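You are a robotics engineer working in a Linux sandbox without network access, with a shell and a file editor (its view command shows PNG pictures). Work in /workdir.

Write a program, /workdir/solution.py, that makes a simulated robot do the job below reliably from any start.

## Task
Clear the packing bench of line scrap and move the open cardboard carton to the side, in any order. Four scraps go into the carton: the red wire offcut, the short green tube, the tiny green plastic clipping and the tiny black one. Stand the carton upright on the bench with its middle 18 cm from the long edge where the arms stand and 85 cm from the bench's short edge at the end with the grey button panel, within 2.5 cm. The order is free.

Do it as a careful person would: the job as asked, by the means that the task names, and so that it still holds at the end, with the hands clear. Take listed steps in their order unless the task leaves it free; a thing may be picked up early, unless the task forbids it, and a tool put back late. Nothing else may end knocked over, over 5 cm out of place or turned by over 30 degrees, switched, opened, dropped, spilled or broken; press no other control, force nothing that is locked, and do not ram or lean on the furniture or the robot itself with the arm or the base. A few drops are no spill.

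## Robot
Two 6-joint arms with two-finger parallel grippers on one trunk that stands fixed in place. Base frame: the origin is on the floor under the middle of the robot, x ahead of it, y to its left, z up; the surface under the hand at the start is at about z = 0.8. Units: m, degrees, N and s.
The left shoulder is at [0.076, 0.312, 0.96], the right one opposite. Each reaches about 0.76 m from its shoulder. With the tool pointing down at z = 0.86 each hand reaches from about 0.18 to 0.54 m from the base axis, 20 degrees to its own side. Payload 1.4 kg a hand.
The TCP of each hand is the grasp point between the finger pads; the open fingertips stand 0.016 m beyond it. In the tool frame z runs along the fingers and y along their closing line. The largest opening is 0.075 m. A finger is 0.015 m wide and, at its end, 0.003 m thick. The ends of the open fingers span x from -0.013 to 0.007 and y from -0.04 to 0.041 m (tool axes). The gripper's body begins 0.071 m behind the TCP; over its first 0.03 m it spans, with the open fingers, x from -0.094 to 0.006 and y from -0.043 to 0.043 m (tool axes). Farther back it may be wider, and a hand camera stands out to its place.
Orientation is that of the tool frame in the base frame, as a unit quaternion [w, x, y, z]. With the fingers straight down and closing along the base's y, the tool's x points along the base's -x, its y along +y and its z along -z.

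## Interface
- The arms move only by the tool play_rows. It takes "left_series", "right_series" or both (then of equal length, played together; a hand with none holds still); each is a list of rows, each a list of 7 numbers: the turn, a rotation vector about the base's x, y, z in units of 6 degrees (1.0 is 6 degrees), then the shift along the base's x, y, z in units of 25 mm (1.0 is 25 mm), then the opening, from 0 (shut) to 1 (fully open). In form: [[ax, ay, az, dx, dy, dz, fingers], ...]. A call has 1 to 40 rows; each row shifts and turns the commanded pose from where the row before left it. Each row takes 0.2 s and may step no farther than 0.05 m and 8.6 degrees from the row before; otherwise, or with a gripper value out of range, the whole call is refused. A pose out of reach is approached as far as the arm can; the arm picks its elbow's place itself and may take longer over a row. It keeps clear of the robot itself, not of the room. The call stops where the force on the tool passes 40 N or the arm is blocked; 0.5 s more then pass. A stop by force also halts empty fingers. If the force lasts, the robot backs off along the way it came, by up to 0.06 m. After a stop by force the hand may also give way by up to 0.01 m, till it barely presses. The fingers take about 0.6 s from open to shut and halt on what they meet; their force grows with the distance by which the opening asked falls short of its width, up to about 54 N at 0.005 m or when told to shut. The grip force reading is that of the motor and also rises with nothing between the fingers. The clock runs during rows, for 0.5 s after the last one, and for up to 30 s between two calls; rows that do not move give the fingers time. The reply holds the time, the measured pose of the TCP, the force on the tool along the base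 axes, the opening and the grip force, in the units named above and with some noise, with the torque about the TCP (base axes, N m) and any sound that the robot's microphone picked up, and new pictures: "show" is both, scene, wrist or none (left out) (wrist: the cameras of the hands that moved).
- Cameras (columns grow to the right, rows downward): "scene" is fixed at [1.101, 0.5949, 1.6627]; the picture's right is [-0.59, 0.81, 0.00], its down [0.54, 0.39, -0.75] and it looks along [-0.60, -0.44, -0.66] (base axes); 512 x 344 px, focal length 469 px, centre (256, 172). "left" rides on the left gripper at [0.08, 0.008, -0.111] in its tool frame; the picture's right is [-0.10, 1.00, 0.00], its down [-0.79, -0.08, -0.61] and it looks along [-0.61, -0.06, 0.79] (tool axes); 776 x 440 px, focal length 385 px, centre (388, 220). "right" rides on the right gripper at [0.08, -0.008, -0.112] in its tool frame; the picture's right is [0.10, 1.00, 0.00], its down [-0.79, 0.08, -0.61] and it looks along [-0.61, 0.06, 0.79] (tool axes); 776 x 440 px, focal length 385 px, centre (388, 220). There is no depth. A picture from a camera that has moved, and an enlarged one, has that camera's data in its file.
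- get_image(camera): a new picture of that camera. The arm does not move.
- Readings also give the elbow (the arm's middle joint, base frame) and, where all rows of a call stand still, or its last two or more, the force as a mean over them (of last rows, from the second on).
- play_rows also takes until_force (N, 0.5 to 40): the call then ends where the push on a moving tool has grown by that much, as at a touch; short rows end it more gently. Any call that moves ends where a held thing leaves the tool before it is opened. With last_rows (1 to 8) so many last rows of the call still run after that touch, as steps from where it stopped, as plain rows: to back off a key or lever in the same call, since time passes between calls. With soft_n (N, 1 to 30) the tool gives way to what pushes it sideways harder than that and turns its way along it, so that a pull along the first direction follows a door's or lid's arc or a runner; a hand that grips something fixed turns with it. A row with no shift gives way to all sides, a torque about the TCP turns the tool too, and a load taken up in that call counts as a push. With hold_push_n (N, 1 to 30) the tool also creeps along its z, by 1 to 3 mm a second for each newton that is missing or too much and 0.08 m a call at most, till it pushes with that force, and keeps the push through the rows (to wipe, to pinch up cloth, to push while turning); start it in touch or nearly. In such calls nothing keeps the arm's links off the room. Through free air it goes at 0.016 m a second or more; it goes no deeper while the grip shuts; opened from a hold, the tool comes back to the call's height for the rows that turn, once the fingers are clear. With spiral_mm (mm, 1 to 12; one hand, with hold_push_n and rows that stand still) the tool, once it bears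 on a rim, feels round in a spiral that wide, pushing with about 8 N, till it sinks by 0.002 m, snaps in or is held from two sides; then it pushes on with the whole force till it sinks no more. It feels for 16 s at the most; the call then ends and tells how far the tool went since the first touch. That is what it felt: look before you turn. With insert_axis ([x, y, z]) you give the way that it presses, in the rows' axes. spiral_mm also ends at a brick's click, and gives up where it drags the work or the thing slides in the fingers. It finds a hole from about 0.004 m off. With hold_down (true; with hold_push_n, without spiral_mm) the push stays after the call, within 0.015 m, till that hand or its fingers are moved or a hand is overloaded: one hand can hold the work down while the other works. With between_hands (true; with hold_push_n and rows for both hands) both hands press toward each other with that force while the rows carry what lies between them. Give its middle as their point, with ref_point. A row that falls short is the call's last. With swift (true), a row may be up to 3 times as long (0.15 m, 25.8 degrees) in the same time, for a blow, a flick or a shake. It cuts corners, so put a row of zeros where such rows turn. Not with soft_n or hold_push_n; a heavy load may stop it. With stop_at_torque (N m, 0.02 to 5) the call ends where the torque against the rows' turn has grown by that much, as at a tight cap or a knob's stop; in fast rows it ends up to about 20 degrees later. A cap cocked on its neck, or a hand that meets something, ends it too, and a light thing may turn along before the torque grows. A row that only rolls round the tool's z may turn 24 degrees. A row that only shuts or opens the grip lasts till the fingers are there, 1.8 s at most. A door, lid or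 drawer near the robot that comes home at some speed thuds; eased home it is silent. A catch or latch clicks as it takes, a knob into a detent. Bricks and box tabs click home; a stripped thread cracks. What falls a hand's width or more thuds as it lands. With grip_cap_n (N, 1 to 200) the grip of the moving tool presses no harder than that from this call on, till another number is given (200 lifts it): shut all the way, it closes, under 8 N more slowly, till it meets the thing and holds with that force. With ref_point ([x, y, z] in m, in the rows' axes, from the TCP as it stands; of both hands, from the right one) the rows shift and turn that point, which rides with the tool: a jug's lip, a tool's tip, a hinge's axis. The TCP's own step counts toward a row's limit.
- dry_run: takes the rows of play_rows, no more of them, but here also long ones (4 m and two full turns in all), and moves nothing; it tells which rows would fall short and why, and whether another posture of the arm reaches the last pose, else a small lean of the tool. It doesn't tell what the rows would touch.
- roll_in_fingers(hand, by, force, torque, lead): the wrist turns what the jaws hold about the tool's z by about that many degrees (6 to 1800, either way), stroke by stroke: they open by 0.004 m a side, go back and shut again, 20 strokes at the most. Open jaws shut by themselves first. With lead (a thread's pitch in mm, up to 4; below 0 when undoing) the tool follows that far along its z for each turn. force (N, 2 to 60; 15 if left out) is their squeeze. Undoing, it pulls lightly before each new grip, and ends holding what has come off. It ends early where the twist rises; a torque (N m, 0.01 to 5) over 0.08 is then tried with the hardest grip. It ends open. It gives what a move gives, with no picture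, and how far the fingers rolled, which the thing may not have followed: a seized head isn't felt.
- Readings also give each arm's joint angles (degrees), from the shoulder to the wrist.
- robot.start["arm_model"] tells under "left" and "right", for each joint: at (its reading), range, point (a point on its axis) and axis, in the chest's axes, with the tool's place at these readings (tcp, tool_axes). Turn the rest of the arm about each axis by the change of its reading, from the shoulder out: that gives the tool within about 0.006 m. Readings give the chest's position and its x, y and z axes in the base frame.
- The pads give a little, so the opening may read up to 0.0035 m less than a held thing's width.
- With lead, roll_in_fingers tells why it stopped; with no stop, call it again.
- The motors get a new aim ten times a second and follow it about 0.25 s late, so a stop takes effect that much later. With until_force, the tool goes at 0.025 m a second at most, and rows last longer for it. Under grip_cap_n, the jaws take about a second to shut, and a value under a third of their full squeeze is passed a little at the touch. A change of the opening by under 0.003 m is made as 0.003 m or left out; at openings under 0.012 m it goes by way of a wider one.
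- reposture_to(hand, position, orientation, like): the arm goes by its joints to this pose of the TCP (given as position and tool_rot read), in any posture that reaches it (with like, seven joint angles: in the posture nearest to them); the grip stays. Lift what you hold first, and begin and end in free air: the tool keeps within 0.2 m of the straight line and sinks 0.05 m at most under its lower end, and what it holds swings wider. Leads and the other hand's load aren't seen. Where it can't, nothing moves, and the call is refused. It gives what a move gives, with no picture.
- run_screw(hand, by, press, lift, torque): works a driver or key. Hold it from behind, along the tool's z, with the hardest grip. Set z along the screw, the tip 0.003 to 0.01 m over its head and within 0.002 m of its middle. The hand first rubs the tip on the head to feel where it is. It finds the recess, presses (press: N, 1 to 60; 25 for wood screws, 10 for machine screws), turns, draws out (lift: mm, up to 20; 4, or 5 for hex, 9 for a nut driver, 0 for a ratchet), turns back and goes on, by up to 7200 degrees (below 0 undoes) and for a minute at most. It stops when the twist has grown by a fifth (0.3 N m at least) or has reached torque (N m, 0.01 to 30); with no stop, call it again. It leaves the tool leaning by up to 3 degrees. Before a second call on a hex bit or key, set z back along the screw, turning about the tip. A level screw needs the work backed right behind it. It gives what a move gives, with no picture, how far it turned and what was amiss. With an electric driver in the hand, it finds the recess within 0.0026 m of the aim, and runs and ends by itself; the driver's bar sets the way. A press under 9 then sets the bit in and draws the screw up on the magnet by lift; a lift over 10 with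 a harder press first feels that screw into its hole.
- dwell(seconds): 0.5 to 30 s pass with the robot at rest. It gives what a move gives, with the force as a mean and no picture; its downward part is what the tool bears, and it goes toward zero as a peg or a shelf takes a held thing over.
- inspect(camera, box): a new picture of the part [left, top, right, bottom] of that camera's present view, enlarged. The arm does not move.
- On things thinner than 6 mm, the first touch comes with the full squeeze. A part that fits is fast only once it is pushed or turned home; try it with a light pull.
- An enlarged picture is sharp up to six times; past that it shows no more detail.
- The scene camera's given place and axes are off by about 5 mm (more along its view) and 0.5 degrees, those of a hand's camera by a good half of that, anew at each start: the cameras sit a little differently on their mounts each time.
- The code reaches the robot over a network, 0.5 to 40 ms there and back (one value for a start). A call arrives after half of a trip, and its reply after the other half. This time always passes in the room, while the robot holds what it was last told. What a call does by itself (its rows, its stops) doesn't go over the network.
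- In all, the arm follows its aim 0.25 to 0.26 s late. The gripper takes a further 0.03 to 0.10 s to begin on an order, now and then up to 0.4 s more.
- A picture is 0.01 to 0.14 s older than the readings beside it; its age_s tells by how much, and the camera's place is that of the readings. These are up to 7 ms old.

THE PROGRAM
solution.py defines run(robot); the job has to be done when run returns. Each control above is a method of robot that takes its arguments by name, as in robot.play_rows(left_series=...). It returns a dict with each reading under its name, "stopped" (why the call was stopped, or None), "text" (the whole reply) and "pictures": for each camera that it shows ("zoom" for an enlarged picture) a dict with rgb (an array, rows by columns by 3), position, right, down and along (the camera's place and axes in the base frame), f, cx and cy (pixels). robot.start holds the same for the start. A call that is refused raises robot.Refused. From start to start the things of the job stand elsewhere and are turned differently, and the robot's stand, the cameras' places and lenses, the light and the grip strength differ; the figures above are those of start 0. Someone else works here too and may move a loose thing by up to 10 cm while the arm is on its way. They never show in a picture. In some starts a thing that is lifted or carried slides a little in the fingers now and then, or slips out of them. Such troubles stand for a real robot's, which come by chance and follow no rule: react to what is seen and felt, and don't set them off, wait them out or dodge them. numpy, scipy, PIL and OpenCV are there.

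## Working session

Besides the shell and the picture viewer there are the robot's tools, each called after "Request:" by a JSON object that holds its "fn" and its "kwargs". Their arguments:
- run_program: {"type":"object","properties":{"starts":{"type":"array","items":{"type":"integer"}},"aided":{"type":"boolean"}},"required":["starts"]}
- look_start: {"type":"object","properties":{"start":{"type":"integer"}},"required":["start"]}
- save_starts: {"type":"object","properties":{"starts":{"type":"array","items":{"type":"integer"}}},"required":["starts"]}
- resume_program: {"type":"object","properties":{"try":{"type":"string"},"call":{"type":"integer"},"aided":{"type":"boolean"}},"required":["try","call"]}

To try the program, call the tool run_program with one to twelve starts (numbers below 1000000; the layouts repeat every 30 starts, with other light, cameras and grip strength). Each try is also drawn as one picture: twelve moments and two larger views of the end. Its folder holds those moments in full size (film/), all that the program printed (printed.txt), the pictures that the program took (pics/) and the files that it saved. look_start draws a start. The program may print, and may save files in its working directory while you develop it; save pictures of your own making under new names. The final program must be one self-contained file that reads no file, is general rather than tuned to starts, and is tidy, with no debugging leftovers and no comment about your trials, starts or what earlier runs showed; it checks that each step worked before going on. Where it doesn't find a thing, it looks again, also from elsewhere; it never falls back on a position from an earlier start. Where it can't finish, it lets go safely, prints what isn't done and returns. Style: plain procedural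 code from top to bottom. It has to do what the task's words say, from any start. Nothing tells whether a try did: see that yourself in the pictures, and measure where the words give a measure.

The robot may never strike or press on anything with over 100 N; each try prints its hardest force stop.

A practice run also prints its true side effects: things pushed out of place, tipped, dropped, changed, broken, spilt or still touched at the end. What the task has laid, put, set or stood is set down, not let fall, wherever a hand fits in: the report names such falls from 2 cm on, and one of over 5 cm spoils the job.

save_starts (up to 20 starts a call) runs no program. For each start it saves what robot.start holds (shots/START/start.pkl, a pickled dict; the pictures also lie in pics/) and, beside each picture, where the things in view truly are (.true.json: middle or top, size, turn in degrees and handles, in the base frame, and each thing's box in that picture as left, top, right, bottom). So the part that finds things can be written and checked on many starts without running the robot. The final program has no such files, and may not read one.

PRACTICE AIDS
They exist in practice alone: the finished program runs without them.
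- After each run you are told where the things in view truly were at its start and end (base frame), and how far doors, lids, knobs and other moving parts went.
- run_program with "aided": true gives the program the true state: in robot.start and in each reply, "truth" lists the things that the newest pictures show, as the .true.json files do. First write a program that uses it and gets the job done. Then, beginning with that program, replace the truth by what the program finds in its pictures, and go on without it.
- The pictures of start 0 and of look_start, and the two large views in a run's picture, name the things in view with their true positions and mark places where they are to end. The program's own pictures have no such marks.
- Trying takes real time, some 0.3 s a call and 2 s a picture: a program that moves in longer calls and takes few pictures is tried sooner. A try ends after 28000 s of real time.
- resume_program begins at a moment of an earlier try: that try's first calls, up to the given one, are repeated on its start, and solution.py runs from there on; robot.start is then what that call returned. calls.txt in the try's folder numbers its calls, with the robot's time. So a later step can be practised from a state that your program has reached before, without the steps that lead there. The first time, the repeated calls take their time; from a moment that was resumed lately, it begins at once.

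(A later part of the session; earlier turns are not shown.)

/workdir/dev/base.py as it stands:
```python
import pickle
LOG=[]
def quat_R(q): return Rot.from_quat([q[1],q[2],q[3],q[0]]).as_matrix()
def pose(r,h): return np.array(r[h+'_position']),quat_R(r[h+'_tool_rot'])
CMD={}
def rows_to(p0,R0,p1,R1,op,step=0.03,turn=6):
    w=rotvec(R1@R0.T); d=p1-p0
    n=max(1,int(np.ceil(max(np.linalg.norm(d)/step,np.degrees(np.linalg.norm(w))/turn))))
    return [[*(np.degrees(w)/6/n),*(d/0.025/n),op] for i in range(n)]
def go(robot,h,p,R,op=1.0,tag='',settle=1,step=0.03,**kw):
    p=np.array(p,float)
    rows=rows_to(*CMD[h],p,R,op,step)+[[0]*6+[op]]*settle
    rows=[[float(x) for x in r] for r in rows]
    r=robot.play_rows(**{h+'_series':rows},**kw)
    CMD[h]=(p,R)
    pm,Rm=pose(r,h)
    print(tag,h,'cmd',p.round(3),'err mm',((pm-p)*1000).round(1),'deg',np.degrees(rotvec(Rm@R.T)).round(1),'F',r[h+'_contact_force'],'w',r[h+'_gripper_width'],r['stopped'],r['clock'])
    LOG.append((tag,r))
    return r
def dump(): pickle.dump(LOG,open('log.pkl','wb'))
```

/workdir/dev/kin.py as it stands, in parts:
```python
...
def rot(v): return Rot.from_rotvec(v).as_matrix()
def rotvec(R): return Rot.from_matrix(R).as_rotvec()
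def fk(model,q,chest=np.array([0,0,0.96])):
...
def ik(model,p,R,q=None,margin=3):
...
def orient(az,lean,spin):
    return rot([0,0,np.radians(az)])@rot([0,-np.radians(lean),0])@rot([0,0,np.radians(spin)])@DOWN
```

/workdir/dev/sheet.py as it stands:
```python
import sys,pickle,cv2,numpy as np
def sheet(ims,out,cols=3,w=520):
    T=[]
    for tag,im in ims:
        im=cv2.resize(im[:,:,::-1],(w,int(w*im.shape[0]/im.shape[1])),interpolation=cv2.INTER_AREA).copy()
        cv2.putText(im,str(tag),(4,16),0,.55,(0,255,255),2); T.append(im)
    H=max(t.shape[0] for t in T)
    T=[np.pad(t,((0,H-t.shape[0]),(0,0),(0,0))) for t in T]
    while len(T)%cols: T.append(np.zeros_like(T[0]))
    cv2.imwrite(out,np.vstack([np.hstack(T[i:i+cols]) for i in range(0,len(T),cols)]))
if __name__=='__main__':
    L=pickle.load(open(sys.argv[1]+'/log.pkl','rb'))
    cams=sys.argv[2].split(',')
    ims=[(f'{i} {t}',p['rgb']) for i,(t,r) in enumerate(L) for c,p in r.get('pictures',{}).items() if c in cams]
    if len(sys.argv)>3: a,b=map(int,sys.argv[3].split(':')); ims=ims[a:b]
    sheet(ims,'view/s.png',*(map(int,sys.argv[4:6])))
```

View /workdir/view/s.png

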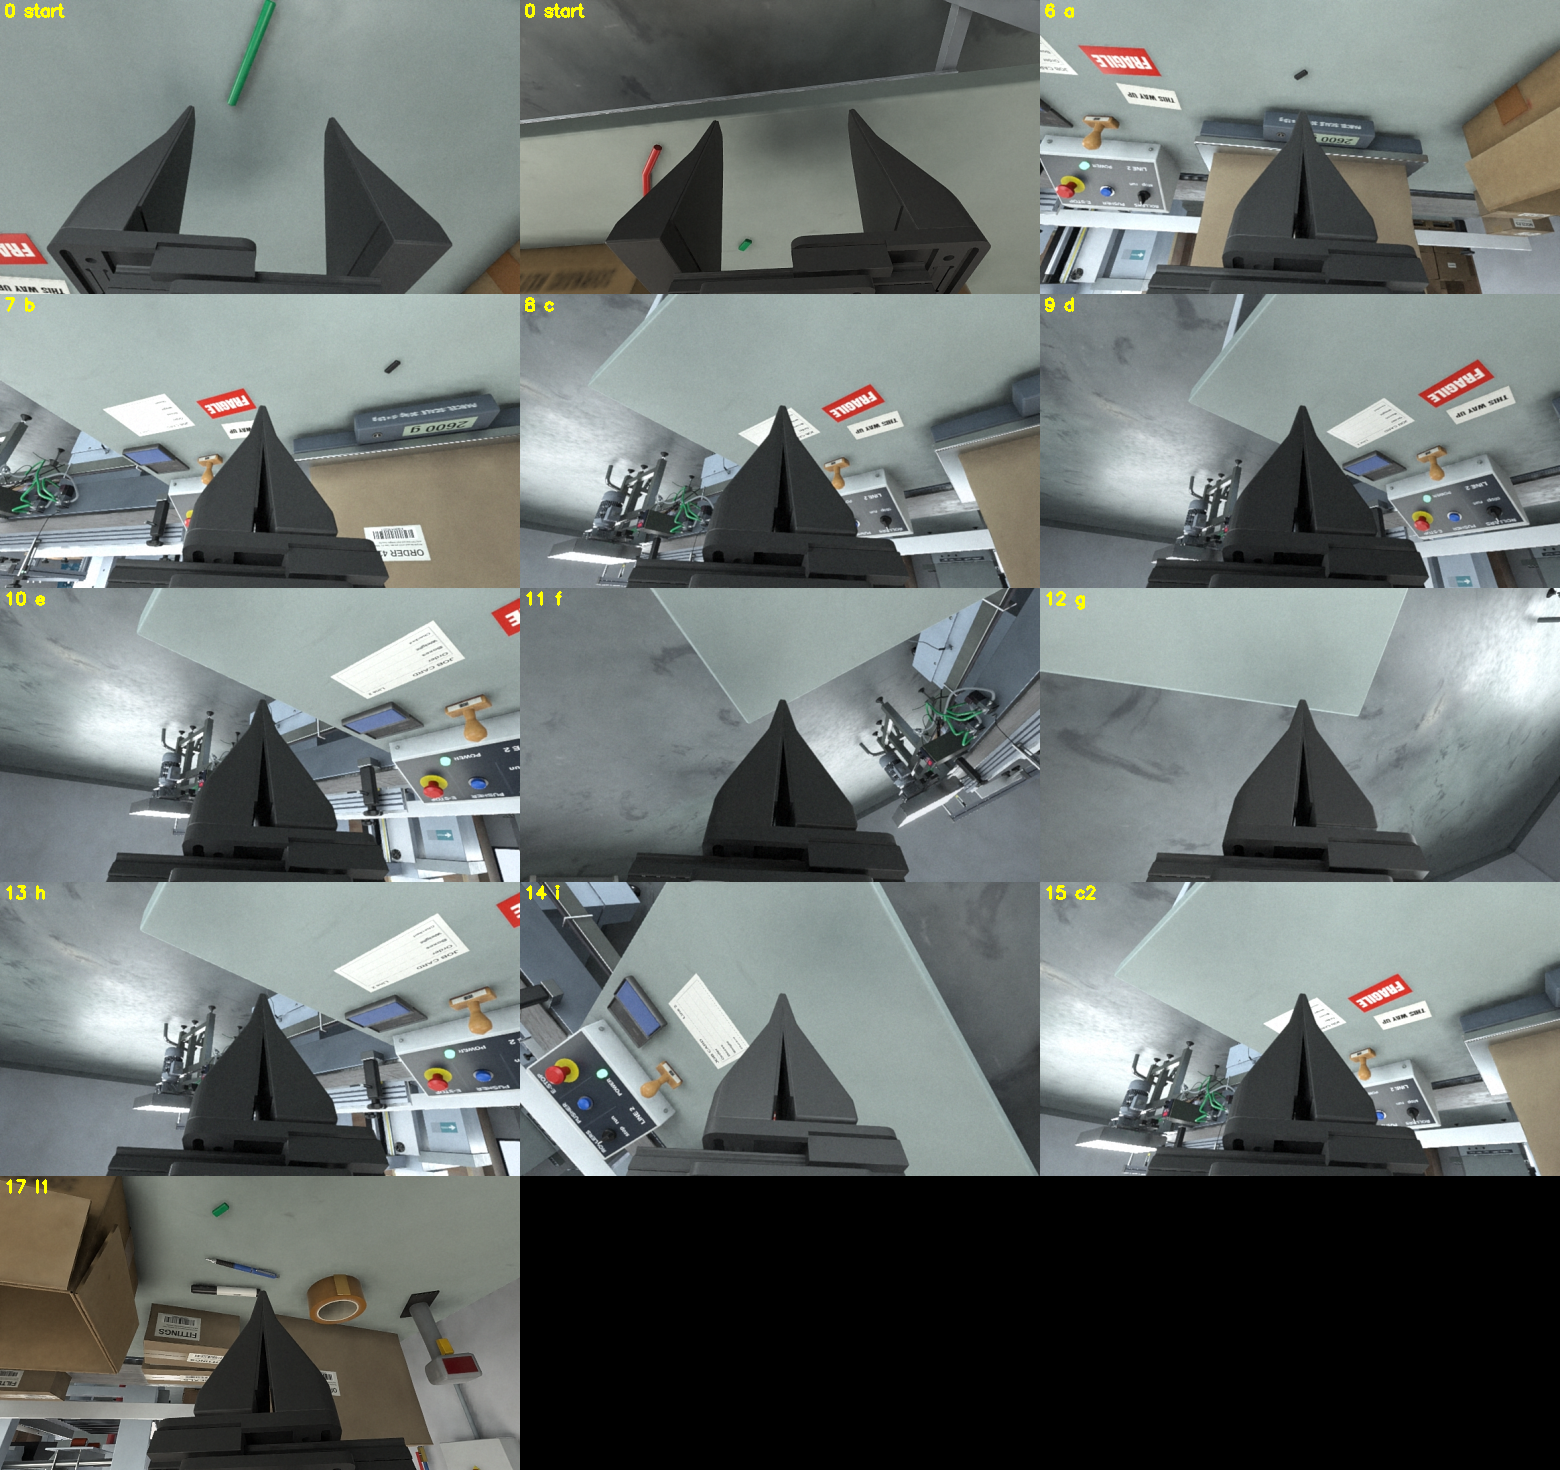

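```bash
cd /workdir; python3 dev/sheet.py runs/004_start4 zoom,scene 1:5 2 600; python3 - <<'E'
import pickle
L=pickle.load(open('/workdir/runs/004_start4/log.pkl','rb'))
for t,r in L:
    if t in('a','i','zoom'):
        print(t,{c:p['rgb'].shape for c,p in r['pictures'].items()}); 
        if t!='zoom': print(r.keys()); print(r['truth'])
E
```

```text
zoom {'zoom': (344, 512, 3)}
a {'scene': (344, 512, 3), 'right': (440, 776, 3)}
dict_keys(['stopped', 'text', 'clock', 'left_position', 'left_tool_rot', 'left_contact_force', 'left_moment', 'left_gripper_width', 'left_finger_force', 'left_joint angles', 'left_elbow', 'right_position', 'right_tool_rot', 'right_contact_force', 'right_moment', 'right_gripper_width', 'right_finger_force', 'right_joint angles', 'right_elbow', "right joints allow a turn about the tool's z of", 'chest position', 'chest axes', 'truth', 'pictures'])
[{'name': 'red wire offcut', 'centre': [0.397, 0.414, 0.804], 'size': [0.123, 0.03, 0.011], 'yaw': -29.0, 'tilt': 0, 'foot_top_z': [0.799, 0.809]}, {'name': 'open cardboard box', 'centre': [0.611, 0.209, 0.89], 'size': [0.348, 0.267, 0.18], 'yaw': -90.0, 'tilt': 0, 'foot_top_z': [0.8, 0.98]}, {'name': 'plastic clipping', 'centre': [0.524, 0.488, 0.803], 'size': [0.025, 0.01, 0.006], 'yaw': -38.0, 'tilt': 0, 'foot_top_z': [0.8, 0.806]}, {'name': 'packing bench', 'top': [0.73, 0.075, 0.8], 'size': [2.01, 0.78], 'yaw': -90.0}, {'name': 'green tube offcut', 'centre': [0.38, -0.309, 0.804], 'size': [0.08, 0.008, 0.008], 'yaw': -16.0, 'tilt': 0, 'foot_top_z': [0.8, 0.808]}, {'name': 'plastic clipping', 'centre': [0.624, -0.301, 0.803], 'size': [0.025, 0.01, 0.006], 'yaw': -40.0, 'tilt': 0, 'foot_top_z': [0.8, 0.806]}, {'name': 'pen', 'centre': [0.63, 0.55, 0.805], 'size': [0.142, 0.012, 0.01], 'yaw': -96.0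, 'tilt': 0, 'foot_top_z': [0.8, 0.81]}, {'name': 'tare key', 'centre': [0.745, -0.325, 0.85], 'handles': [[0.745, -0.325, 0.851]], 'moves': 'slides', 'axis': [0.0, 0.0, -1.0], 'now': -0.0, 'shut_open': [0.0, 0.002]}, {'name': 'packing tape roll', 'centre': [0.66, 0.75, 0.824], 'size': [0.112, 0.112, 0.048], 'yaw': -90.0, 'tilt': 0, 'foot_top_z': [0.8, 0.848]}, {'name': 'marker pen', 'centre': [0.7, 0.53, 0.809], 'size': [0.135, 0.02, 0.018], 'yaw': -82.0, 'tilt': 0, 'foot_top_z': [0.8, 0.818]}, {'name': 'shipping label', 'centre': [0.64, -0.59, 0.801], 'size': [0.1, 0.06, 0.001], 'yaw': -85.0, 'tilt': 0, 'foot_top_z': [0.801, 0.801]}]
i {'right': (440, 776, 3)}
dict_keys(['stopped', 'text', 'clock', 'left_position', 'left_tool_rot', 'left_contact_force', 'left_moment', 'left_gripper_width', 'left_finger_force', 'left_joint angles', 'left_elbow', 'right_position', 'right_tool_rot', 'right_contact_force', 'right_moment', 'right_gripper_width', 'right_finger_force', 'right_joint angles', 'right_elbow', "right joints allow a turn about the tool's z of", 'chest position', 'chest axes', 'truth', 'pictures'])
[{'name': 'red wire offcut', 'centre': [0.397, 0.414, 0.804], 'size': [0.123, 0.03, 0.011], 'yaw': -29.0, 'tilt': 0, 'foot_top_z': [0.799, 0.809]}, {'name': 'open cardboard box', 'centre': [0.611, 0.209, 0.89], 'size': [0.348, 0.267, 0.18], 'yaw': -90.0, 'tilt': 0, 'foot_top_z': [0.8, 0.98]}, {'name': 'plastic clipping', 'centre': [0.524, 0.488, 0.803], 'size': [0.025, 0.01, 0.006], 'yaw': -38.0, 'tilt': 0, 'foot_top_z': [0.8, 0.806]}, {'name': 'packing bench', 'top': [0.73, 0.075, 0.8], 'size': [2.01, 0.78], 'yaw': -90.0}, {'name': 'green tube offcut', 'centre': [0.38, -0.309, 0.804], 'size': [0.08, 0.008, 0.008], 'yaw': -16.0, 'tilt': 0, 'foot_top_z': [0.8, 0.808]}, {'name':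 'plastic clipping', 'centre': [0.624, -0.301, 0.803], 'size': [0.025, 0.01, 0.006], 'yaw': -40.0, 'tilt': 0, 'foot_top_z': [0.8, 0.806]}, {'name': 'job card', 'centre': [0.635, -0.76, 0.8], 'size': [0.148, 0.105, 0.0], 'yaw': -88.0, 'tilt': 0, 'foot_top_z': [0.8, 0.8]}, {'name': 'pen', 'centre': [0.63, 0.55, 0.805], 'size': [0.142, 0.012, 0.01], 'yaw': -96.0, 'tilt': 0, 'foot_top_z': [0.8, 0.81]}, {'name': 'shipping label', 'centre': [0.64, -0.59, 0.801], 'size': [0.1, 0.06, 0.001], 'yaw': -85.0, 'tilt': 0, 'foot_top_z': [0.801, 0.801]}, {'name': 'packing tape roll', 'centre': [0.66, 0.75, 0.824], 'size': [0.112, 0.112, 0.048], 'yaw': -90.0, 'tilt': 0, 'foot_top_z': [0.8, 0.848]}, {'name': 'marker pen', 'centre': [0.7, 0.53, 0.809], 'size': [0.135, 0.02, 0.018], 'yaw': -82.0, 'tilt': 0, 'foot_top_z': [0.8, 0.818]}, {'name': 'shipping label', 'centre': [0.73, -0.58, 0.801], 'size': [0.1, 0.06, 0.001], 'yaw': -94.0, 'tilt': 0, 'foot_top_z': [0.801, 0.801]}]
zoom {'zoom': (344, 512, 3)}
```

View /workdir/view/s.png

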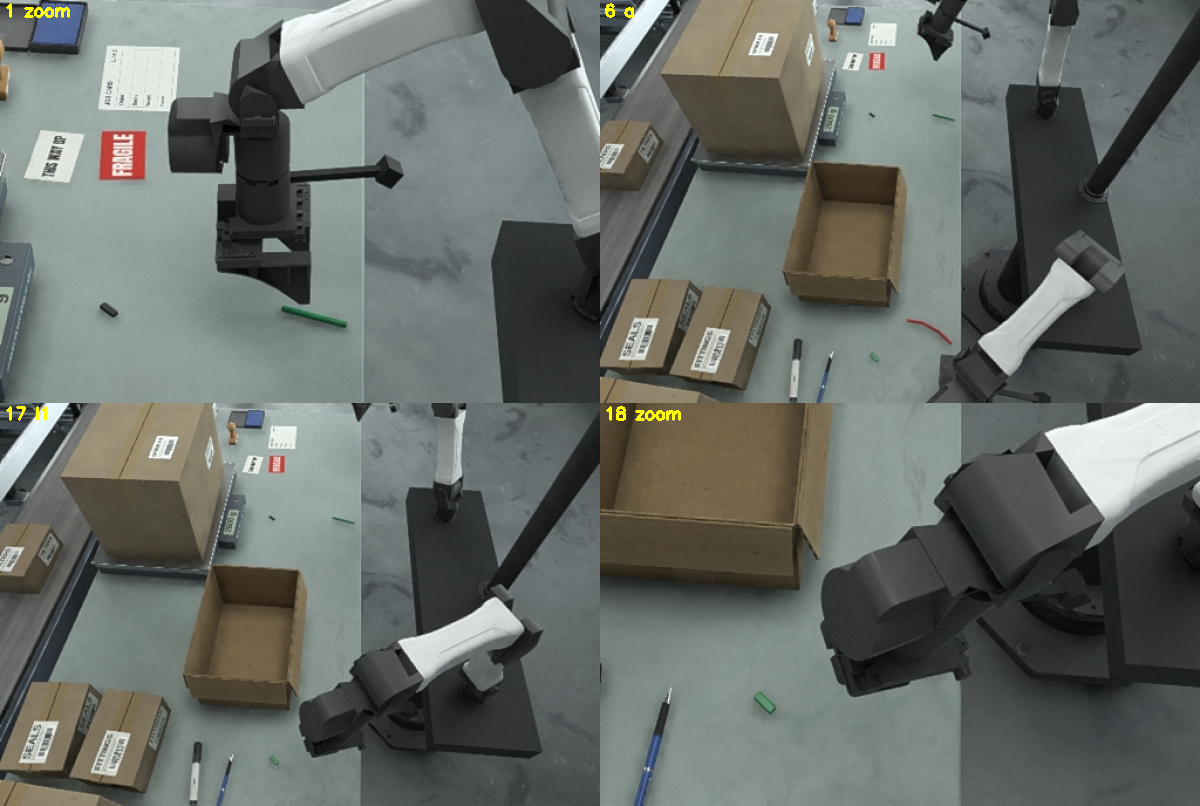

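```bash
cd /workdir; cat >> dev/base.py <<'E'
QC={}
def goq(robot,h,q,op=1.0,tag='',settle=1,quiet=False,**kw):
    m=robot.start['arm_model'][h]
    q0=QC.get(h); 
    if q0 is None: q0=ik(m,*CMD[h])[0]
    n=max(1,int(np.ceil(np.abs(q-q0).max()/4)))
    p0,R0=CMD[h]; rows=[]
    for i in range(1,n+1):
        p,R=fk(m,q0+(q-q0)*i/n)[:2]; R=Rot.from_matrix(R).as_matrix()
        rows+=rows_to(p0,R0,p,R,op,0.045,8); p0,R0=p,R
    rows+=[[0]*6+[op]]*settle
    rows=[[float(x) for x in r] for r in rows]
    while len(rows)>40:
        robot.play_rows(**{h+'_series':rows[:36]},show='none'); rows=rows[36:]
    r=robot.play_rows(**{h+'_series':rows},**kw)
    CMD[h]=(p,R); QC[h]=q
    pm,Rm=pose(r,h)
    if not quiet or r['stopped']: print(tag,h,'cmd',p.round(3),'err mm',((pm-p)*1000).round(1),'deg',np.degrees(rotvec(Rm@R.T)).round(1),'F',r[h+'_contact_force'],r['stopped'],r['clock'])
    LOG.append((tag,r))
    return r
E
cat > dev/e2.py <<'E'
def run(robot):
    s=robot.start; LOG.append(('start',s))
    for h in ('left','right'): CMD[h]=pose(s,h)
    h='right'; m=s['arm_model'][h]
    p,R=CMD[h]
    go(robot,h,p+[0,0,0.05],R,tag='up')
    rng=np.random.default_rng(1)
    Q=[]
    while len(Q)<45:
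        az=rng.uniform(-65,0); r=rng.uniform(0.2,0.52); z=rng.uniform(0.92,1.08); lean=rng.uniform(0,40); spin=rng.uniform(-100,100)
        p=np.array([0.06+r*np.cos(np.radians(az)),-0.3+r*np.sin(np.radians(az)),z])
        R=rot(np.radians(rng.uniform(-20,20))*np.array([np.cos(np.radians(az)),np.sin(np.radians(az)),0]))@orient(az,lean,spin)
        if p[0]<0.26: continue
        c=p+R@[0.08,0,-0.111]; al=R@[-0.61,0.06,0.79]; dn=R@[-0.79,0.08,-0.61]; rt=R@[0.1,1,0]
        d=np.array([0.66,-0.66,0.8])-c
        if d@al<=0 or abs(d@rt/(d@al))>0.7 or not -0.45<d@dn/(d@al)<0.0: continue
        q,e=ik(m,p,R,margin=6)
        if e<1e-3: Q.append(q)
    cur=np.array(m['at'])
    for i in range(len(Q)):
        j=int(np.argmin([np.abs(q-cur).max() for q in Q])); cur=Q.pop(j)
        goq(robot,h,cur,op=0,tag=f'v{i}',show='wrist',settle=2,quiet=True)
    dump()
E
cat dev/kin.py dev/base.py dev/e2.py > solution.py
```

```text
(no output)
```

Request:
{"fn": "run_program", "kwargs": {"starts": [4,18,22], "aided": true}}

```text
start 4: the program ran to its end; ended at 108 s after 46 calls; force stops 0; side effects: none; picture: runs/005_start4/film.png
truly, at the start (base frame, m): red wire offcut middle [0.397, 0.414, 0.804], turned -29.0 degrees; open cardboard box middle [0.611, 0.209, 0.89], turned -90.0 degrees; plastic clipping middle [0.524, 0.488, 0.803], turned -38.0 degrees; packing bench top [0.73, 0.075, 0.8], turned -90.0 degrees; green tube offcut middle [0.38, -0.309, 0.804], turned -16.0 degrees; pen middle [0.63, 0.55, 0.805], turned -96.0 degrees; shipping label middle [0.64, -0.59, 0.801], turned -85.0 degrees; packing tape roll middle [0.66, 0.75, 0.824], turned -90.0 degrees; marker pen middle [0.7, 0.53, 0.809], turned -82.0 degrees; shipping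 label middle [0.73, -0.58, 0.801], turned -94.0 degrees
truly, at the end (base frame, m): red wire offcut middle [0.397, 0.414, 0.804], turned -29.0 degrees; open cardboard box middle [0.611, 0.209, 0.89], turned -90.0 degrees; plastic clipping middle [0.524, 0.488, 0.803], turned -38.0 degrees; packing bench top [0.73, 0.075, 0.8], turned -90.0 degrees; green tube offcut middle [0.38, -0.309, 0.804], turned -16.0 degrees; plastic clipping middle [0.624, -0.301, 0.803], turned -40.0 degrees; pen middle [0.63, 0.55, 0.805], turned -96.0 degrees; shipping label middle [0.64, -0.59, 0.801], turned -85.0 degrees; packing tape roll middle [0.66, 0.75, 0.824], turned -90.0 degrees; marker pen middle [0.7, 0.53, 0.809], turned -82.0 degrees
truly, parts that move: tare key slides from 0 (shut) to 2 (open) mm: -0 at the start, -0 to -0 on the way, -0 at the end
up right cmd [ 0.398 -0.3    0.934] err mm [-0.9 -0.6 -4.7] deg [-0.   1.  -0.1] F [0.8, -0.2, -2.0] w 0.0751 None 1.2

start 18: the program ran to its end; ended at 108 s after 46 calls; force stops 0; side effects: none; picture: runs/005_start18/film.png
truly, at the start (base frame, m): red wire offcut middle [0.392, 0.536, 0.804], turned 174.0 degrees; open cardboard box middle [0.438, 0.066, 0.89], turned -90.0 degrees; packing bench top [0.73, 0.075, 0.8], turned -90.0 degrees; green tube offcut middle [0.436, -0.442, 0.804], turned -5.0 degrees; plastic clipping middle [0.498, -0.493, 0.803], turned 2.0 degrees; pen middle [0.63, 0.55, 0.805], turned -96.0 degrees; tare key middle [0.745, -0.325, 0.85], slid to -0.0 (shut 0.0, open 0.002); marker pen middle [0.7, 0.53, 0.809], turned -82.0 degrees; shipping label middle [0.64, -0.59, 0.801], turned -85.0 degrees; packing tape roll middle [0.66, 0.75, 0.824],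 turned -90.0 degrees; shipping label middle [0.73, -0.58, 0.801], turned -94.0 degrees
truly, at the end (base frame, m): red wire offcut middle [0.392, 0.536, 0.804], turned 174.0 degrees; open cardboard box middle [0.438, 0.066, 0.89], turned -90.0 degrees; packing bench top [0.73, 0.075, 0.8], turned -90.0 degrees; green tube offcut middle [0.436, -0.442, 0.804], turned -5.0 degrees; plastic clipping middle [0.498, -0.493, 0.803], turned 2.0 degrees; pen middle [0.63, 0.55, 0.805], turned -96.0 degrees; marker pen middle [0.7, 0.53, 0.809], turned -82.0 degrees; packing tape roll middle [0.66, 0.75, 0.824], turned -90.0 degrees; shipping label middle [0.64, -0.59, 0.801], turned -85.0 degrees
truly, parts that move: tare key slides from 0 (shut) to 2 (open) mm: -0 at the start, -0 to -0 on the way, -0 at the end
up right cmd [ 0.398 -0.297  0.934] err mm [-1.   0.4 -6.4] deg [-0.   0.8  0. ] F [-0.7, 0.6, -3.5] w 0.0749 None 1.2

start 22: the program ran to its end; ended at 107 s after 46 calls; force stops 0; side effects: none; picture: runs/005_start22/film.png
truly, at the start (base frame, m): red wire offcut middle [0.342, 0.532, 0.804], turned 155.0 degrees; open cardboard box middle [0.469, 0.238, 0.89], turned -90.0 degrees; plastic clipping middle [0.502, 0.535, 0.803], turned -91.0 degrees; packing bench top [0.68, 0.075, 0.8], turned -90.0 degrees; green tube offcut middle [0.417, -0.404, 0.804], turned -167.0 degrees; pen middle [0.58, 0.55, 0.805], turned -96.0 degrees; shipping label middle [0.59, -0.59, 0.801], turned -85.0 degrees; packing tape roll middle [0.61, 0.75, 0.824], turned -90.0 degrees; marker pen middle [0.65, 0.53, 0.809], turned -82.0 degrees; shipping label middle [0.68, -0.58, 0.801], turned -94.0 degrees
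truly, at the end (base frame, m): red wire offcut middle [0.342, 0.532, 0.804], turned 155.0 degrees; open cardboard box middle [0.469, 0.238, 0.89], turned -90.0 degrees; plastic clipping middle [0.502, 0.535, 0.803], turned -91.0 degrees; packing bench top [0.68, 0.075, 0.8], turned -90.0 degrees; green tube offcut middle [0.417, -0.404, 0.804], turned -167.0 degrees; plastic clipping middle [0.581, -0.411, 0.803], turned -143.0 degrees; pen middle [0.58, 0.55, 0.805], turned -96.0 degrees; shipping label middle [0.59, -0.59, 0.801], turned -85.0 degrees; packing tape roll middle [0.61, 0.75, 0.824], turned -90.0 degrees; marker pen middle [0.65, 0.53, 0.809], turned -82.0 degrees; shipping label middle [0.68, -0.58, 0.801], turned -94.0 degrees; job card middle [0.585, -0.76, 0.8], turned -88.0 degrees
truly, parts that move: tare key slides from 0 (shut) to 2 (open) mm: -0 at the start, -0 to -0 on the way, -0 at the end
up right cmd [ 0.397 -0.299  0.934] err mm [-1.7  0.1 -4.7] deg [-0.   0.8  0.1] F [0.2, -0.3, -1.2] w 0.0751 None 1.2
```

```bash
cd /workdir; cat > dev/gt.py <<'E'
import sys,pickle,cv2,numpy as np
sys.path.insert(0,'dev')
from kin import *
from scipy.optimize import least_squares
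from scipy.ndimage import map_coordinates, gaussian_filter
def rect(cx,cy,a,b,yaw):
    c,s=np.cos(np.radians(yaw)),np.sin(np.radians(yaw))
    return np.array([[cx+c*i*a/2-s*j*b/2,cy+s*i*a/2+c*j*b/2,0.8005] for i,j in((1,1),(-1,1),(-1,-1),(1,-1))])
def model(off):
    L=[rect(0.64,-0.64,.1,.06,-85),rect(0.73,-0.63,.1,.06,-94),rect(0.635,-0.81,.148,.105,-88)]
    return [l+[off[0],off[1],0] for l in L]
def camR(c): 
    return Rot.from_matrix(np.array([c['right'],c['down'],c['along']]).T).as_matrix()
def proj(c,p,R,X):
    d=(X-p)@R; return np.c_[c['cx']+c['f']*d[:,0]/d[:,2],c['cy']+c['f']*d[:,1]/d[:,2]]
def solve(c,off,extra=(),dbg=None):
    im=c['rgb'].astype(np.float32); p0=np.array(c['position']); R0=camR(c); L=model(off)
    g=im.mean(2); red=(im[...,0]>1.6*im[...,1])&(im[...,0]>100)
    bench=np.median(g[:150]); 
    white=(im.min(2)>np.percentile(im.min(2),88)) 
    score=np.clip(gaussian_filter(im[...,0],2),0,255)
    dark=cv2.dilate(((im.max(2)<95)&(np.arange(440)[:,None]>150)).astype(np.uint8),np.ones((9,9)))>0
    P=[];N=[]
    for l in L:
        cen=l.mean(0)
        for a,b in zip(l,np.roll(l,-1,0)):
            for t in np.linspace(.12,.88,10):
                P.append(a+(b-a)*t); n=(a+b)/2-cen; N.append(n/np.linalg.norm(n))
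    P=np.array(P);N=np.array(N)
    best=None
    for w in np.array(np.meshgrid(*[np.arange(-7,7.1,.7)]*2,np.arange(-6,6.1,2))).reshape(3,-1).T:
        R=R0@rot(np.radians(w)); ui=proj(c,p0,R,P-N*.004); uo=proj(c,p0,R,P+N*.004)
        s=np.clip(map_coordinates(score,ui.T[::-1],order=1,mode='nearest')-map_coordinates(score,uo.T[::-1],order=1,mode='nearest'),-30,30).sum()
        if best is None or s>best[0]: best=(s,R)
    R=best[1]; p=p0.copy(); ch=gaussian_filter(im[...,0],.7)
    for reach in (7,4,2.5,2):
        u=proj(c,p,R,P); T=np.cross(N,[0,0,1]); tt=proj(c,p,R,P+T*.002)-u; n=np.c_[tt[:,1],-tt[:,0]]; n/=np.linalg.norm(n,axis=1)[:,None]
        n*=np.sign(((proj(c,p,R,P+N*.002)-u)*n).sum(1))[:,None]
        s=np.arange(-reach,reach+.01,.1); S=u[:,None]+n[:,None]*s[None,:,None]
        f=lambda S:map_coordinates(ch,[S[...,1],S[...,0]],order=3,mode='nearest')
        gr=f(S-n[:,None]*.7)-f(S+n[:,None]*.7); k=gr.argmax(1); U=S[np.arange(len(u)),k]
        ok=(gr.max(1)>10)&(k>0)&(k<len(s)-1)&(U[:,0]>3)&(U[:,0]<772)&(U[:,1]>3)&(U[:,1]<436)
        ok[ok]&=~dark[U[ok,1].astype(int),U[ok,0].astype(int)]
        if ok.sum()<40: return None
        def res(x): return np.r_[((proj(c,p0+x[:3],R@rot(x[3:]),P[ok])-U[ok]-.5)*n[ok]).sum(1),x[:3]/0.03]
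        o=least_squares(res,np.r_[p-p0,0,0,0],loss='soft_l1',f_scale=.5); p=p0+o.x[:3]; R=R@rot(o.x[3:])
    cov=np.linalg.inv(o.jac.T@o.jac)
    return p,R,ok.sum(),np.sqrt(np.mean(o.fun**2)),np.sqrt(np.diag(cov))
if __name__=='__main__':
    d=sys.argv[1]; off=[float(x) for x in sys.argv[2:4]]
    out=[]
    for t,r in pickle.load(open(d+'/log.pkl','rb')):
        if t[0]!='v': continue
        c=r['pictures']['right']; z=solve(c,off)
        if z is None: continue
        p,R,n,rms,sd=z
        out.append((t,r['right_joint angles'],c['position'],camR(c),p,R,n,rms,sd,r['right_position'],r['right_tool_rot']))
        if len(sys.argv)>4: print(t,np.round(r['right_joint angles']).astype(int),((p-c['position'])*1000).round(0),np.degrees(rotvec(R@camR(c).T)).round(1),n,rms.round(2))
    pickle.dump(out,open(d+'/gt.pkl','wb'))
E
(python3 dev/gt.py runs/005_start18 0 0.05;python3 dev/gt.py runs/005_start22 -0.05 0.05) & python3 dev/gt.py runs/005_start4 0 0.05 v; wait
```

```text
v0 [-14  19   0  68  80  96  -6] [18.  7. -2.] [1.3 4.8 0.9] 113 0.77
v1 [-32  24   0  60  74  77 -26] [ 7. -1. -6.] [2.7 3.  2.3] 110 0.61
v2 [-55  21   0  75  68  77 -16] [ -4.   3. -45.] [ 1.9 -2.2  3.2] 63 0.67
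v3 [-40  11   0  92  58  78 -32] [11.  4. -8.] [2.9 2.6 1.8] 81 0.55
v4 [-28  19   0  94  34 104 -41] [11. -2. -2.] [2.7 4.7 2.5] 54 0.61
v5 [-29  -1   0  99  52 103 -59] [19.  4. -4.] [2.8 4.5 1.8] 99 0.74
v6 [-21 -22   0 122  46 106 -53] [21. 10. -6.] [1.6 5.  0.9] 114 0.75
v7 [-34 -18   0 135  25  98 -53] [ 14.  -0. -14.] [2.4 3.5 2.6] 93 0.6
v8 [-24   5   0 111  27 102 -68] [ 11.  -6. -15.] [2.5 3.7 2.7] 89 0.43
v9 [-42  19   0  84  39  78 -74] [ 2. 21. 12.] [2.1 4.5 0.6] 80 0.53
v10 [-44  26   0  82  42  82 -85] [13. 15.  6.] [3.  4.5 1.2] 87 0.82
v11 [-44  12   0  98  60  73 -75] [ 13.   6. -15.] [3.5 1.5 2. ] 86 0.52
v12 [-27  30   0  71  60 103 -80] [ 16.  -3. -14.] [3.5 3.6 2.2] 91 0.66
v13 [-24  27   0  68  65 105 -69] [ 16.  -5. -11.] [3.4 4.2 2.2] 94 0.66
v14 [-10  15   0  87  61 103 -31] [  5. -13.  -4.] [2.  4.2 2.8] 98 0.47
v15 [-26  21   0  86  43 105  -7] [ 4. -5. -3.] [2.7 4.1 2.8] 85 0.49
v16 [-25  11   0  99  36 104  14] [  4.   3. -11.] [1.7 3.9 1.5] 107 0.56
v17 [-33   4   0 107  30  97  14] [  6.   6. -14.] [2.  3.5 1.8] 111 0.58
v18 [-27  -2   0 108  46  87  33] [ 18.  12. -35.] [ 0.4  2.  -0. ] 54 0.65
v19 [-24  -8   0 109  42  90  47] [  0.   1. -18.] [1.1 3.7 1.8] 94 0.47
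v20 [-34 -28   0 117  60  76  52] [ 10.  19. -22.] [1.1 2.8 0.6] 87 0.71
v21 [-27 -26   0 108  73  92  52] [  2.   9. -15.] [1.6 3.5 1.2] 100 0.77
v22 [-4 -4  0 94 58 98 68] [ 20.   6. -23.] [-0.9  5.  -0. ] 57 0.59
v23 [-24  25   0  81  43 100  79] [  4.   6. -11.] [2.2 4.7 1.7] 93 0.73
v24 [-11  25   0  65  80 108  75] [  8.   2. -10.] [1.2 5.  0.6] 102 0.73
v25 [-41 -24   0 111  73  68  69] [ 22.  17. -16.] [2.  3.  0.4] 109 0.7
v26 [-44 -23   0 132  44  82  50] [  6.   7. -15.] [2.8 2.5 1.9] 114 0.58
v27 [-22 -41   0 133  49 101  50] [-12. -15.  -9.] [2.  4.4 3.5] 99 0.59
v28 [-23 -15   0 135  24  92  87] [  3.  -0. -18.] [1.6 4.3 2.1] 117 0.61
v29 [-34  25   0  88  28  91  34] [ 4.  6. -9.] [2.3 3.7 1.8] 110 0.55
v30 [-44  31   0  78  53  90  24] [ 6. 11. -3.] [3.3 2.7 1.3] 98 0.55
v31 [-50  16   0  81  64  86  14] [ 6. 15. -7.] [3.3 2.  1.2] 97 0.61
v32 [-33  -4   0  92  72  79  -4] [ 7. -6. -9.] [2.3 3.1 2.3] 76 0.66
v33 [-18 -15   0 104  68  94  -6] [19. 14. -2.] [1.2 4.7 0.4] 96 0.78
v34 [-16  -4   0  92  57  93   9] [  2.   0. -13.] [0.5 3.8 1.6] 116 0.57
v35 [-35  13   0  93  46  70  -4] [ 5.  6. -6.] [2.2 2.9 1.8] 107 0.63
v36 [-12 -13   0 116  60  94 -26] [  6.   5. -11.] [0.9 3.6 1.4] 97 0.62
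v37 [ -9 -35   0 138  44  93 -19] [16. 10. -4.] [0.1 4.9 0.5] 101 0.77
v38 [-21 -25   0 129  38  90 -25] [ 10.   4. -13.] [1.  3.7 1.9] 116 0.71
v39 [-41 -26   0 119  57  71 -23] [ 9. -1. -7.] [2.7 2.9 2.3] 115 0.76
v40 [-48  15   0  96  32  98  -5] [ 8.  4. -7.] [3.8 2.9 2.3] 117 0.66
v41 [-68  38   0  59  71  70 -17] [15.  6. -7.] [4.3 0.1 2. ] 106 0.58
v42 [-38  44   0  45  72  97   4] [ 4.  0. -5.] [3.6 2.8 2.3] 99 0.62
v44 [-14 -24   0 140  30 117 -82] [ 14. -12. -18.] [1.9 4.3 2.9] 82 0.44
```

```bash
cd /workdir; cat > dev/ba.py <<'E'
import sys,pickle,cv2,numpy as np
sys.path.insert(0,'dev')
from kin import *
from gt import camR,proj
from scipy.optimize import least_squares
from scipy.sparse import lil_matrix
d=sys.argv[1]
L=[(t,r) for t,r in pickle.load(open(d+'/log.pkl','rb')) if t[0]=='v']
C=[r['pictures']['right'] for t,r in L]; n=len(C)
gt={g[0]:g for g in pickle.load(open(d+'/gt.pkl','rb'))}
med=np.median([c['rgb'].max(2) for c in C],0); sd=np.percentile([c['rgb'].max(2) for c in C],90,axis=0)
mask=255-cv2.dilate(((sd<110)*255).astype(np.uint8),np.ones((15,15)))
sift=cv2.SIFT_create(1500,contrastThreshold=0.02); F=[]
for c in C:
    k,ds=sift.detectAndCompute(cv2.cvtColor(c['rgb'],cv2.COLOR_RGB2GRAY),mask); F.append((np.array([a.pt for a in k])+.5-.25,ds))
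K=np.array([[C[0]['f'],0,388],[0,C[0]['f'],220],[0,0,1]])
par={}
def find(a):
    while par.setdefault(a,a)!=a: par[a]=par[par[a]]; a=par[a]
    return a
bf=cv2.BFMatcher()
for i in range(n):
    for j in range(i+1,n):
        m=[a for a,b in bf.knnMatch(F[i][1],F[j][1],k=2) if a.distance<.65*b.distance]
        if len(m)<15: continue
        A=F[i][0][[a.queryIdx for a in m]]; B=F[j][0][[a.trainIdx for a in m]]
        E,inl=cv2.findEssentialMat(A,B,K,cv2.RANSAC,.999,1.0)
        if E is None or inl.sum()<12: continue
        for a,o in zip(m,inl.ravel()):
            if o: par[find((i,a.queryIdx))]=find((j,a.trainIdx))
T={}
for a in list(par): T.setdefault(find(a),[]).append(a)
T=[t for t in T.values() if len(t)>=4 and len({a[0] for a in t})==len(t)]
P0=np.array([c['position'] for c in C]); R0=np.array([camR(c) for c in C])
# initial poses: mean error in J1 frame
q1=np.radians([r['right_joint angles'][0] for t,r in L]); Z=[rot([0,0,a]) for a in q1]
w=np.median([Z[i].T@rotvec(gt[t][5]@gt[t][3].T) for i,(t,r) in enumerate(L) if t in gt],0)
dp=np.median([Z[i].T@(gt[t][4]-gt[t][2]) for i,(t,r) in enumerate(L) if t in gt],0)
P=np.array([P0[i]+Z[i]@dp for i in range(n)]); R=np.array([rot(Z[i]@w)@R0[i] for i in range(n)])
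def tri(t,P,R):
    A=np.zeros((3,3));b=np.zeros(3)
    for i,k in t:
        v=R[i]@np.r_[(F[i][0][k]-[388,220])/K[0,0],1]; v/=np.linalg.norm(v); M=np.eye(3)-np.outer(v,v); A+=M;b+=M@P[i]
    return np.linalg.solve(A,b),np.linalg.eigvalsh(A)[0]/len(t)
import scipy.sparse as sp, scipy.sparse.linalg as sl
for thr in (20,4,2):
    X=[];ob=[]
    for t in T:
        x,c=tri(t,P,R)
        if c<.002: continue
        e=[np.linalg.norm(proj(C[i],P[i],R[i],x[None])[0]-F[i][0][k]) if ((x-P[i])@R[i])[2]>.05 else 1e3 for i,k in t]
        if np.median(e)<thr*.6 and max(e)<thr*2:
            ob+=[(i,len(X),*F[i][0][k]) for i,k in t]; X.append(x)
    X=np.array(X);ob=np.array(ob);ci=ob[:,0].astype(int);pi=ob[:,1].astype(int);U=ob[:,2:]
    Pi=P.copy()
    for it in range(12):
        D=np.einsum('ni,nij->nj',X[pi]-P[ci],R[ci]); f=K[0,0]
        r=(f*D[:,:2]/D[:,2:]+[388,220]-U); wt=1/np.sqrt(1+(r**2).sum(1)/.5**2)
        A=np.zeros((len(D),2,3));A[:,0,0]=A[:,1,1]=f/D[:,2];A[:,:,2]=-f*D[:,:2]/D[:,2:]**2
        JX=A@R[ci].transpose(0,2,1); JW=np.cross(A,D[:,None,:])
        J=np.concatenate([-JX,JW,JX],2)*wt[:,None,None]
        cols=np.c_[ci[:,None]*6+np.arange(6),n*6+pi[:,None]*3+np.arange(3)]
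        Js=sp.csr_matrix((J.ravel(),(np.repeat(np.arange(2*len(D)),9),np.repeat(cols,2,0).ravel())),shape=(2*len(D),n*6+3*len(X)))
        dg=np.r_[np.tile([1e2]*3+[1]*3,n),np.full(3*len(X),1e-2)]
        dx=sl.spsolve((Js.T@Js+sp.diags(dg)).tocsc(),-Js.T@(r*wt[:,None]).ravel())
        c=dx[:n*6].reshape(n,6);P=P+c[:,:3];R=np.array([R[i]@rot(c[i,3:]) for i in range(n)]);X=X+dx[n*6:].reshape(-1,3)
    print(len(X),len(ob),np.median(np.linalg.norm(r,axis=1)))
cnt=np.bincount(ci,minlength=n)
# anchor to the label-based poses: camera centres plus the points where they see the labels
A=[];B=[]
for i,(t,r) in enumerate(L):
    if t in gt and cnt[i]>25 and gt[t][6]>80: A.append(P[i]);B.append(gt[t][4])
off=[float(x) for x in sys.argv[2:4]]
from gt import model
for x in np.vstack(model(off)):
    M=np.zeros((3,3));b=np.zeros(3)
    for i,(t,r) in enumerate(L):
        if t in gt and cnt[i]>25 and gt[t][6]>80:
            v=R[i]@gt[t][5].T@(x-gt[t][4]); v/=np.linalg.norm(v); m=np.eye(3)-np.outer(v,v);M+=m;b+=m@P[i]
    for k in range(200): A.append(np.linalg.solve(M,b));B.append(x)
A=np.array(A);B=np.array(B);a=A-A.mean(0);b=B-B.mean(0)
Q=Rot.align_vectors(b,a)[0].as_matrix();s=np.sum(b*(a@Q.T))/np.sum(a*a)
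P=(P-A.mean(0))@Q.T*s+B.mean(0);R=Q@R;X=(X-A.mean(0))@Q.T*s+B.mean(0)
print('label resid',np.round(((a@Q.T*s-b)[-2400::200])*1000,1).T)
pickle.dump([(L[i][1]['right_joint angles'],P0[i],R0[i],P[i],R[i],cnt[i],L[i][1]['right_position'],L[i][1]['right_tool_rot']) for i in range(n)],open(d+'/ba.pkl','wb'))
if len(sys.argv)>4:
  for i in range(n): print(np.round(L[i][1]['right_joint angles']).astype(int),(Z[i].T@(P[i]-P0[i])*1000).round(0),np.degrees(Z[i].T@rotvec(R[i]@R0[i].T)).round(1),cnt[i])
E
(python3 dev/ba.py runs/005_start18 0 0.05;python3 dev/ba.py runs/005_start22 -0.05 0.05) >/tmp/o & python3 dev/ba.py runs/005_start4 0 0.05 v; wait; cat /tmp/o
```

```text
416 3245 0.28008742921642077
392 3046 0.2734241841700925
361 2793 0.2530372420791369
label resid [[-0.2 -0.3 -0.6 -0.4  0.6  0.7  0.  -0.   0.6  0.1 -0.4 -0.1]
 [ 0.1 -0.2 -0.1  0.3 -0.3 -0.3 -0.3 -0.  -0.2  0.   0.4  0.6]
 [ 0.1  0.1  0.3  0.3 -0.2 -0.4 -0.1  0.  -0.2  0.   0.3  0.1]]
[-14  19   0  68  80  96  -6] [ 7.  1. -5.] [0.5 4.2 1.8] 59
[-32  24   0  60  74  77 -26] [ 5.  9. -7.] [0.4 3.7 1.7] 107
[-55  21   0  75  68  77 -16] [ 0. 14. -7.] [1.  3.9 1.7] 32
[-40  11   0  92  58  78 -32] [ 4. 11. -8.] [0.7 3.8 1.6] 84
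[-28  19   0  94  34 104 -41] [ 9.  7. -9.] [0.4 4.5 1.8] 69
[-29  -1   0  99  52 103 -59] [ 11.  10. -13.] [0.4 4.4 2.1] 93
[-21 -22   0 122  46 106 -53] [ 12.   6. -14.] [-0.   4.4  1.8] 89
[-34 -18   0 135  25  98 -53] [ 11.  11. -15.] [0.2 4.1 2.2] 66
[-24   5   0 111  27 102 -68] [ 12.   8. -14.] [0.1 4.4 1.9] 113
[-42  19   0  84  39  78 -74] [  5.  17. -16.] [0.3 3.9 1.9] 93
[-44  26   0  82  42  82 -85] [  6.  17. -15.] [0.7 4.1 2.1] 65
[-44  12   0  98  60  73 -75] [  2.  15. -11.] [1.2 3.8 1.6] 38
[-27  30   0  71  60 103 -80] [ 11.  10. -14.] [0.8 4.5 1.6] 40
[-24  27   0  68  65 105 -69] [ 11.   8. -12.] [0.7 4.6 1.8] 49
[-10  15   0  87  61 103 -31] [10.  0. -7.] [0.5 4.5 1.7] 97
[-26  21   0  86  43 105  -7] [ 6.  5. -5.] [0.2 4.7 2. ] 52
[-25  11   0  99  36 104  14] [ 2.  3. -6.] [-0.1  4.8  1.7] 48
[-33   4   0 107  30  97  14] [ 1.  7. -9.] [-0.2  4.5  1.9] 73
[-27  -2   0 108  46  87  33] [  3.   3. -10.] [-0.1  4.1  1.6] 41
[-24  -8   0 109  42  90  47] [  2.   2. -12.] [-0.4  4.3  1.6] 46
[-34 -28   0 117  60  76  52] [  3.   7. -14.] [-0.1  3.8  1.8] 58
[-27 -26   0 108  73  92  52] [  1.   4. -12.] [0.1 4.2 1.6] 69
[-4 -4  0 94 58 98 68] [  1.  -4. -15.] [-0.4  4.7  1.7] 31
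[-24  25   0  81  43 100  79] [ -1.   4. -15.] [0.2 4.7 2.1] 37
[-11  25   0  65  80 108  75] [-0. -1. -9.] [0.6 4.8 1.4] 38
[-41 -24   0 111  73  68  69] [ -0.   8. -12.] [0.4 3.6 1.8] 42
[-44 -23   0 132  44  82  50] [  1.  11. -13.] [0.2 4.  1.8] 66
[-22 -41   0 133  49 101  50] [  2.   3. -16.] [-0.4  4.4  1.8] 56
[-23 -15   0 135  24  92  87] [  3.   4. -19.] [-0.4  4.5  1.8] 42
[-34  25   0  88  28  91  34] [ 1.  7. -9.] [-0.1  4.5  1.9] 74
[-44  31   0  78  53  90  24] [ 1. 10. -4.] [0.7 4.3 1.8] 83
[-50  16   0  81  64  86  14] [-0. 11. -6.] [0.8 4.2 1.8] 97
[-33  -4   0  92  72  79  -4] [ 5.  6. -7.] [0.4 3.7 1.6] 38
[-18 -15   0 104  68  94  -6] [ 6.  2. -9.] [0.2 4.  1.7] 56
[-16  -4   0  92  57  93   9] [ 4.  0. -9.] [-0.4  4.2  1.7] 54
[-35  13   0  93  46  70  -4] [ 3.  9. -7.] [0.2 3.6 1.6] 80
[-12 -13   0 116  60  94 -26] [ 9.  2. -9.] [0.4 4.  1.6] 75
[ -9 -35   0 138  44  93 -19] [ 10.  -1. -12.] [-0.4  4.   1.8] 53
[-21 -25   0 129  38  90 -25] [  8.   6. -12.] [-0.4  3.9  2. ] 76
[-41 -26   0 119  57  71 -23] [  3.  12. -12.] [0.2 3.4 1.7] 69
[-48  15   0  96  32  98  -5] [-0. 11. -7.] [0.5 4.7 1.9] 63
[-68  38   0  59  71  70 -17] [-4. 18. -7.] [1.3 3.9 1.5] 59
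[-38  44   0  45  72  97   4] [ 2.  8. -4.] [0.8 4.4 1.8] 57
[-19  46   0  21  72  78  15] [  1.   6. -12.] [0.1 4.2 2.4] 0
[-14 -24   0 140  30 117 -82] [ 17.   5. -18.] [0.1 4.7 1.8] 66
376 3450 0.29663648992932434
354 3222 0.28872951152063797
325 2953 0.2731389565197041
label resid [[-0.4 -0.4 -1.  -0.9  1.   1.4  0.2 -0.1  1.2 -0.1 -0.9  0.2]
 [ 0.2 -0.4 -0.1  0.6 -0.5 -0.7 -0.5 -0.  -0.4  0.2  1.1  0.8]
 [ 0.2  0.1  0.5  0.6 -0.3 -0.7 -0.3  0.1 -0.5  0.1  0.7 -0.1]]
603 5471 0.2946385698729322
586 5320 0.29042608666429937
549 4978 0.2789593120189391
label resid [[-0.5 -0.5 -1.1 -1.   1.1  1.6  0.2 -0.1  1.4 -0.1 -1.   0.3]
 [ 0.2 -0.5 -0.2  0.7 -0.6 -0.8 -0.6 -0.1 -0.5  0.2  1.3  0.9]
 [ 0.3  0.   0.5  0.7 -0.4 -0.8 -0.3  0.1 -0.5  0.2  0.8 -0.2]]
```

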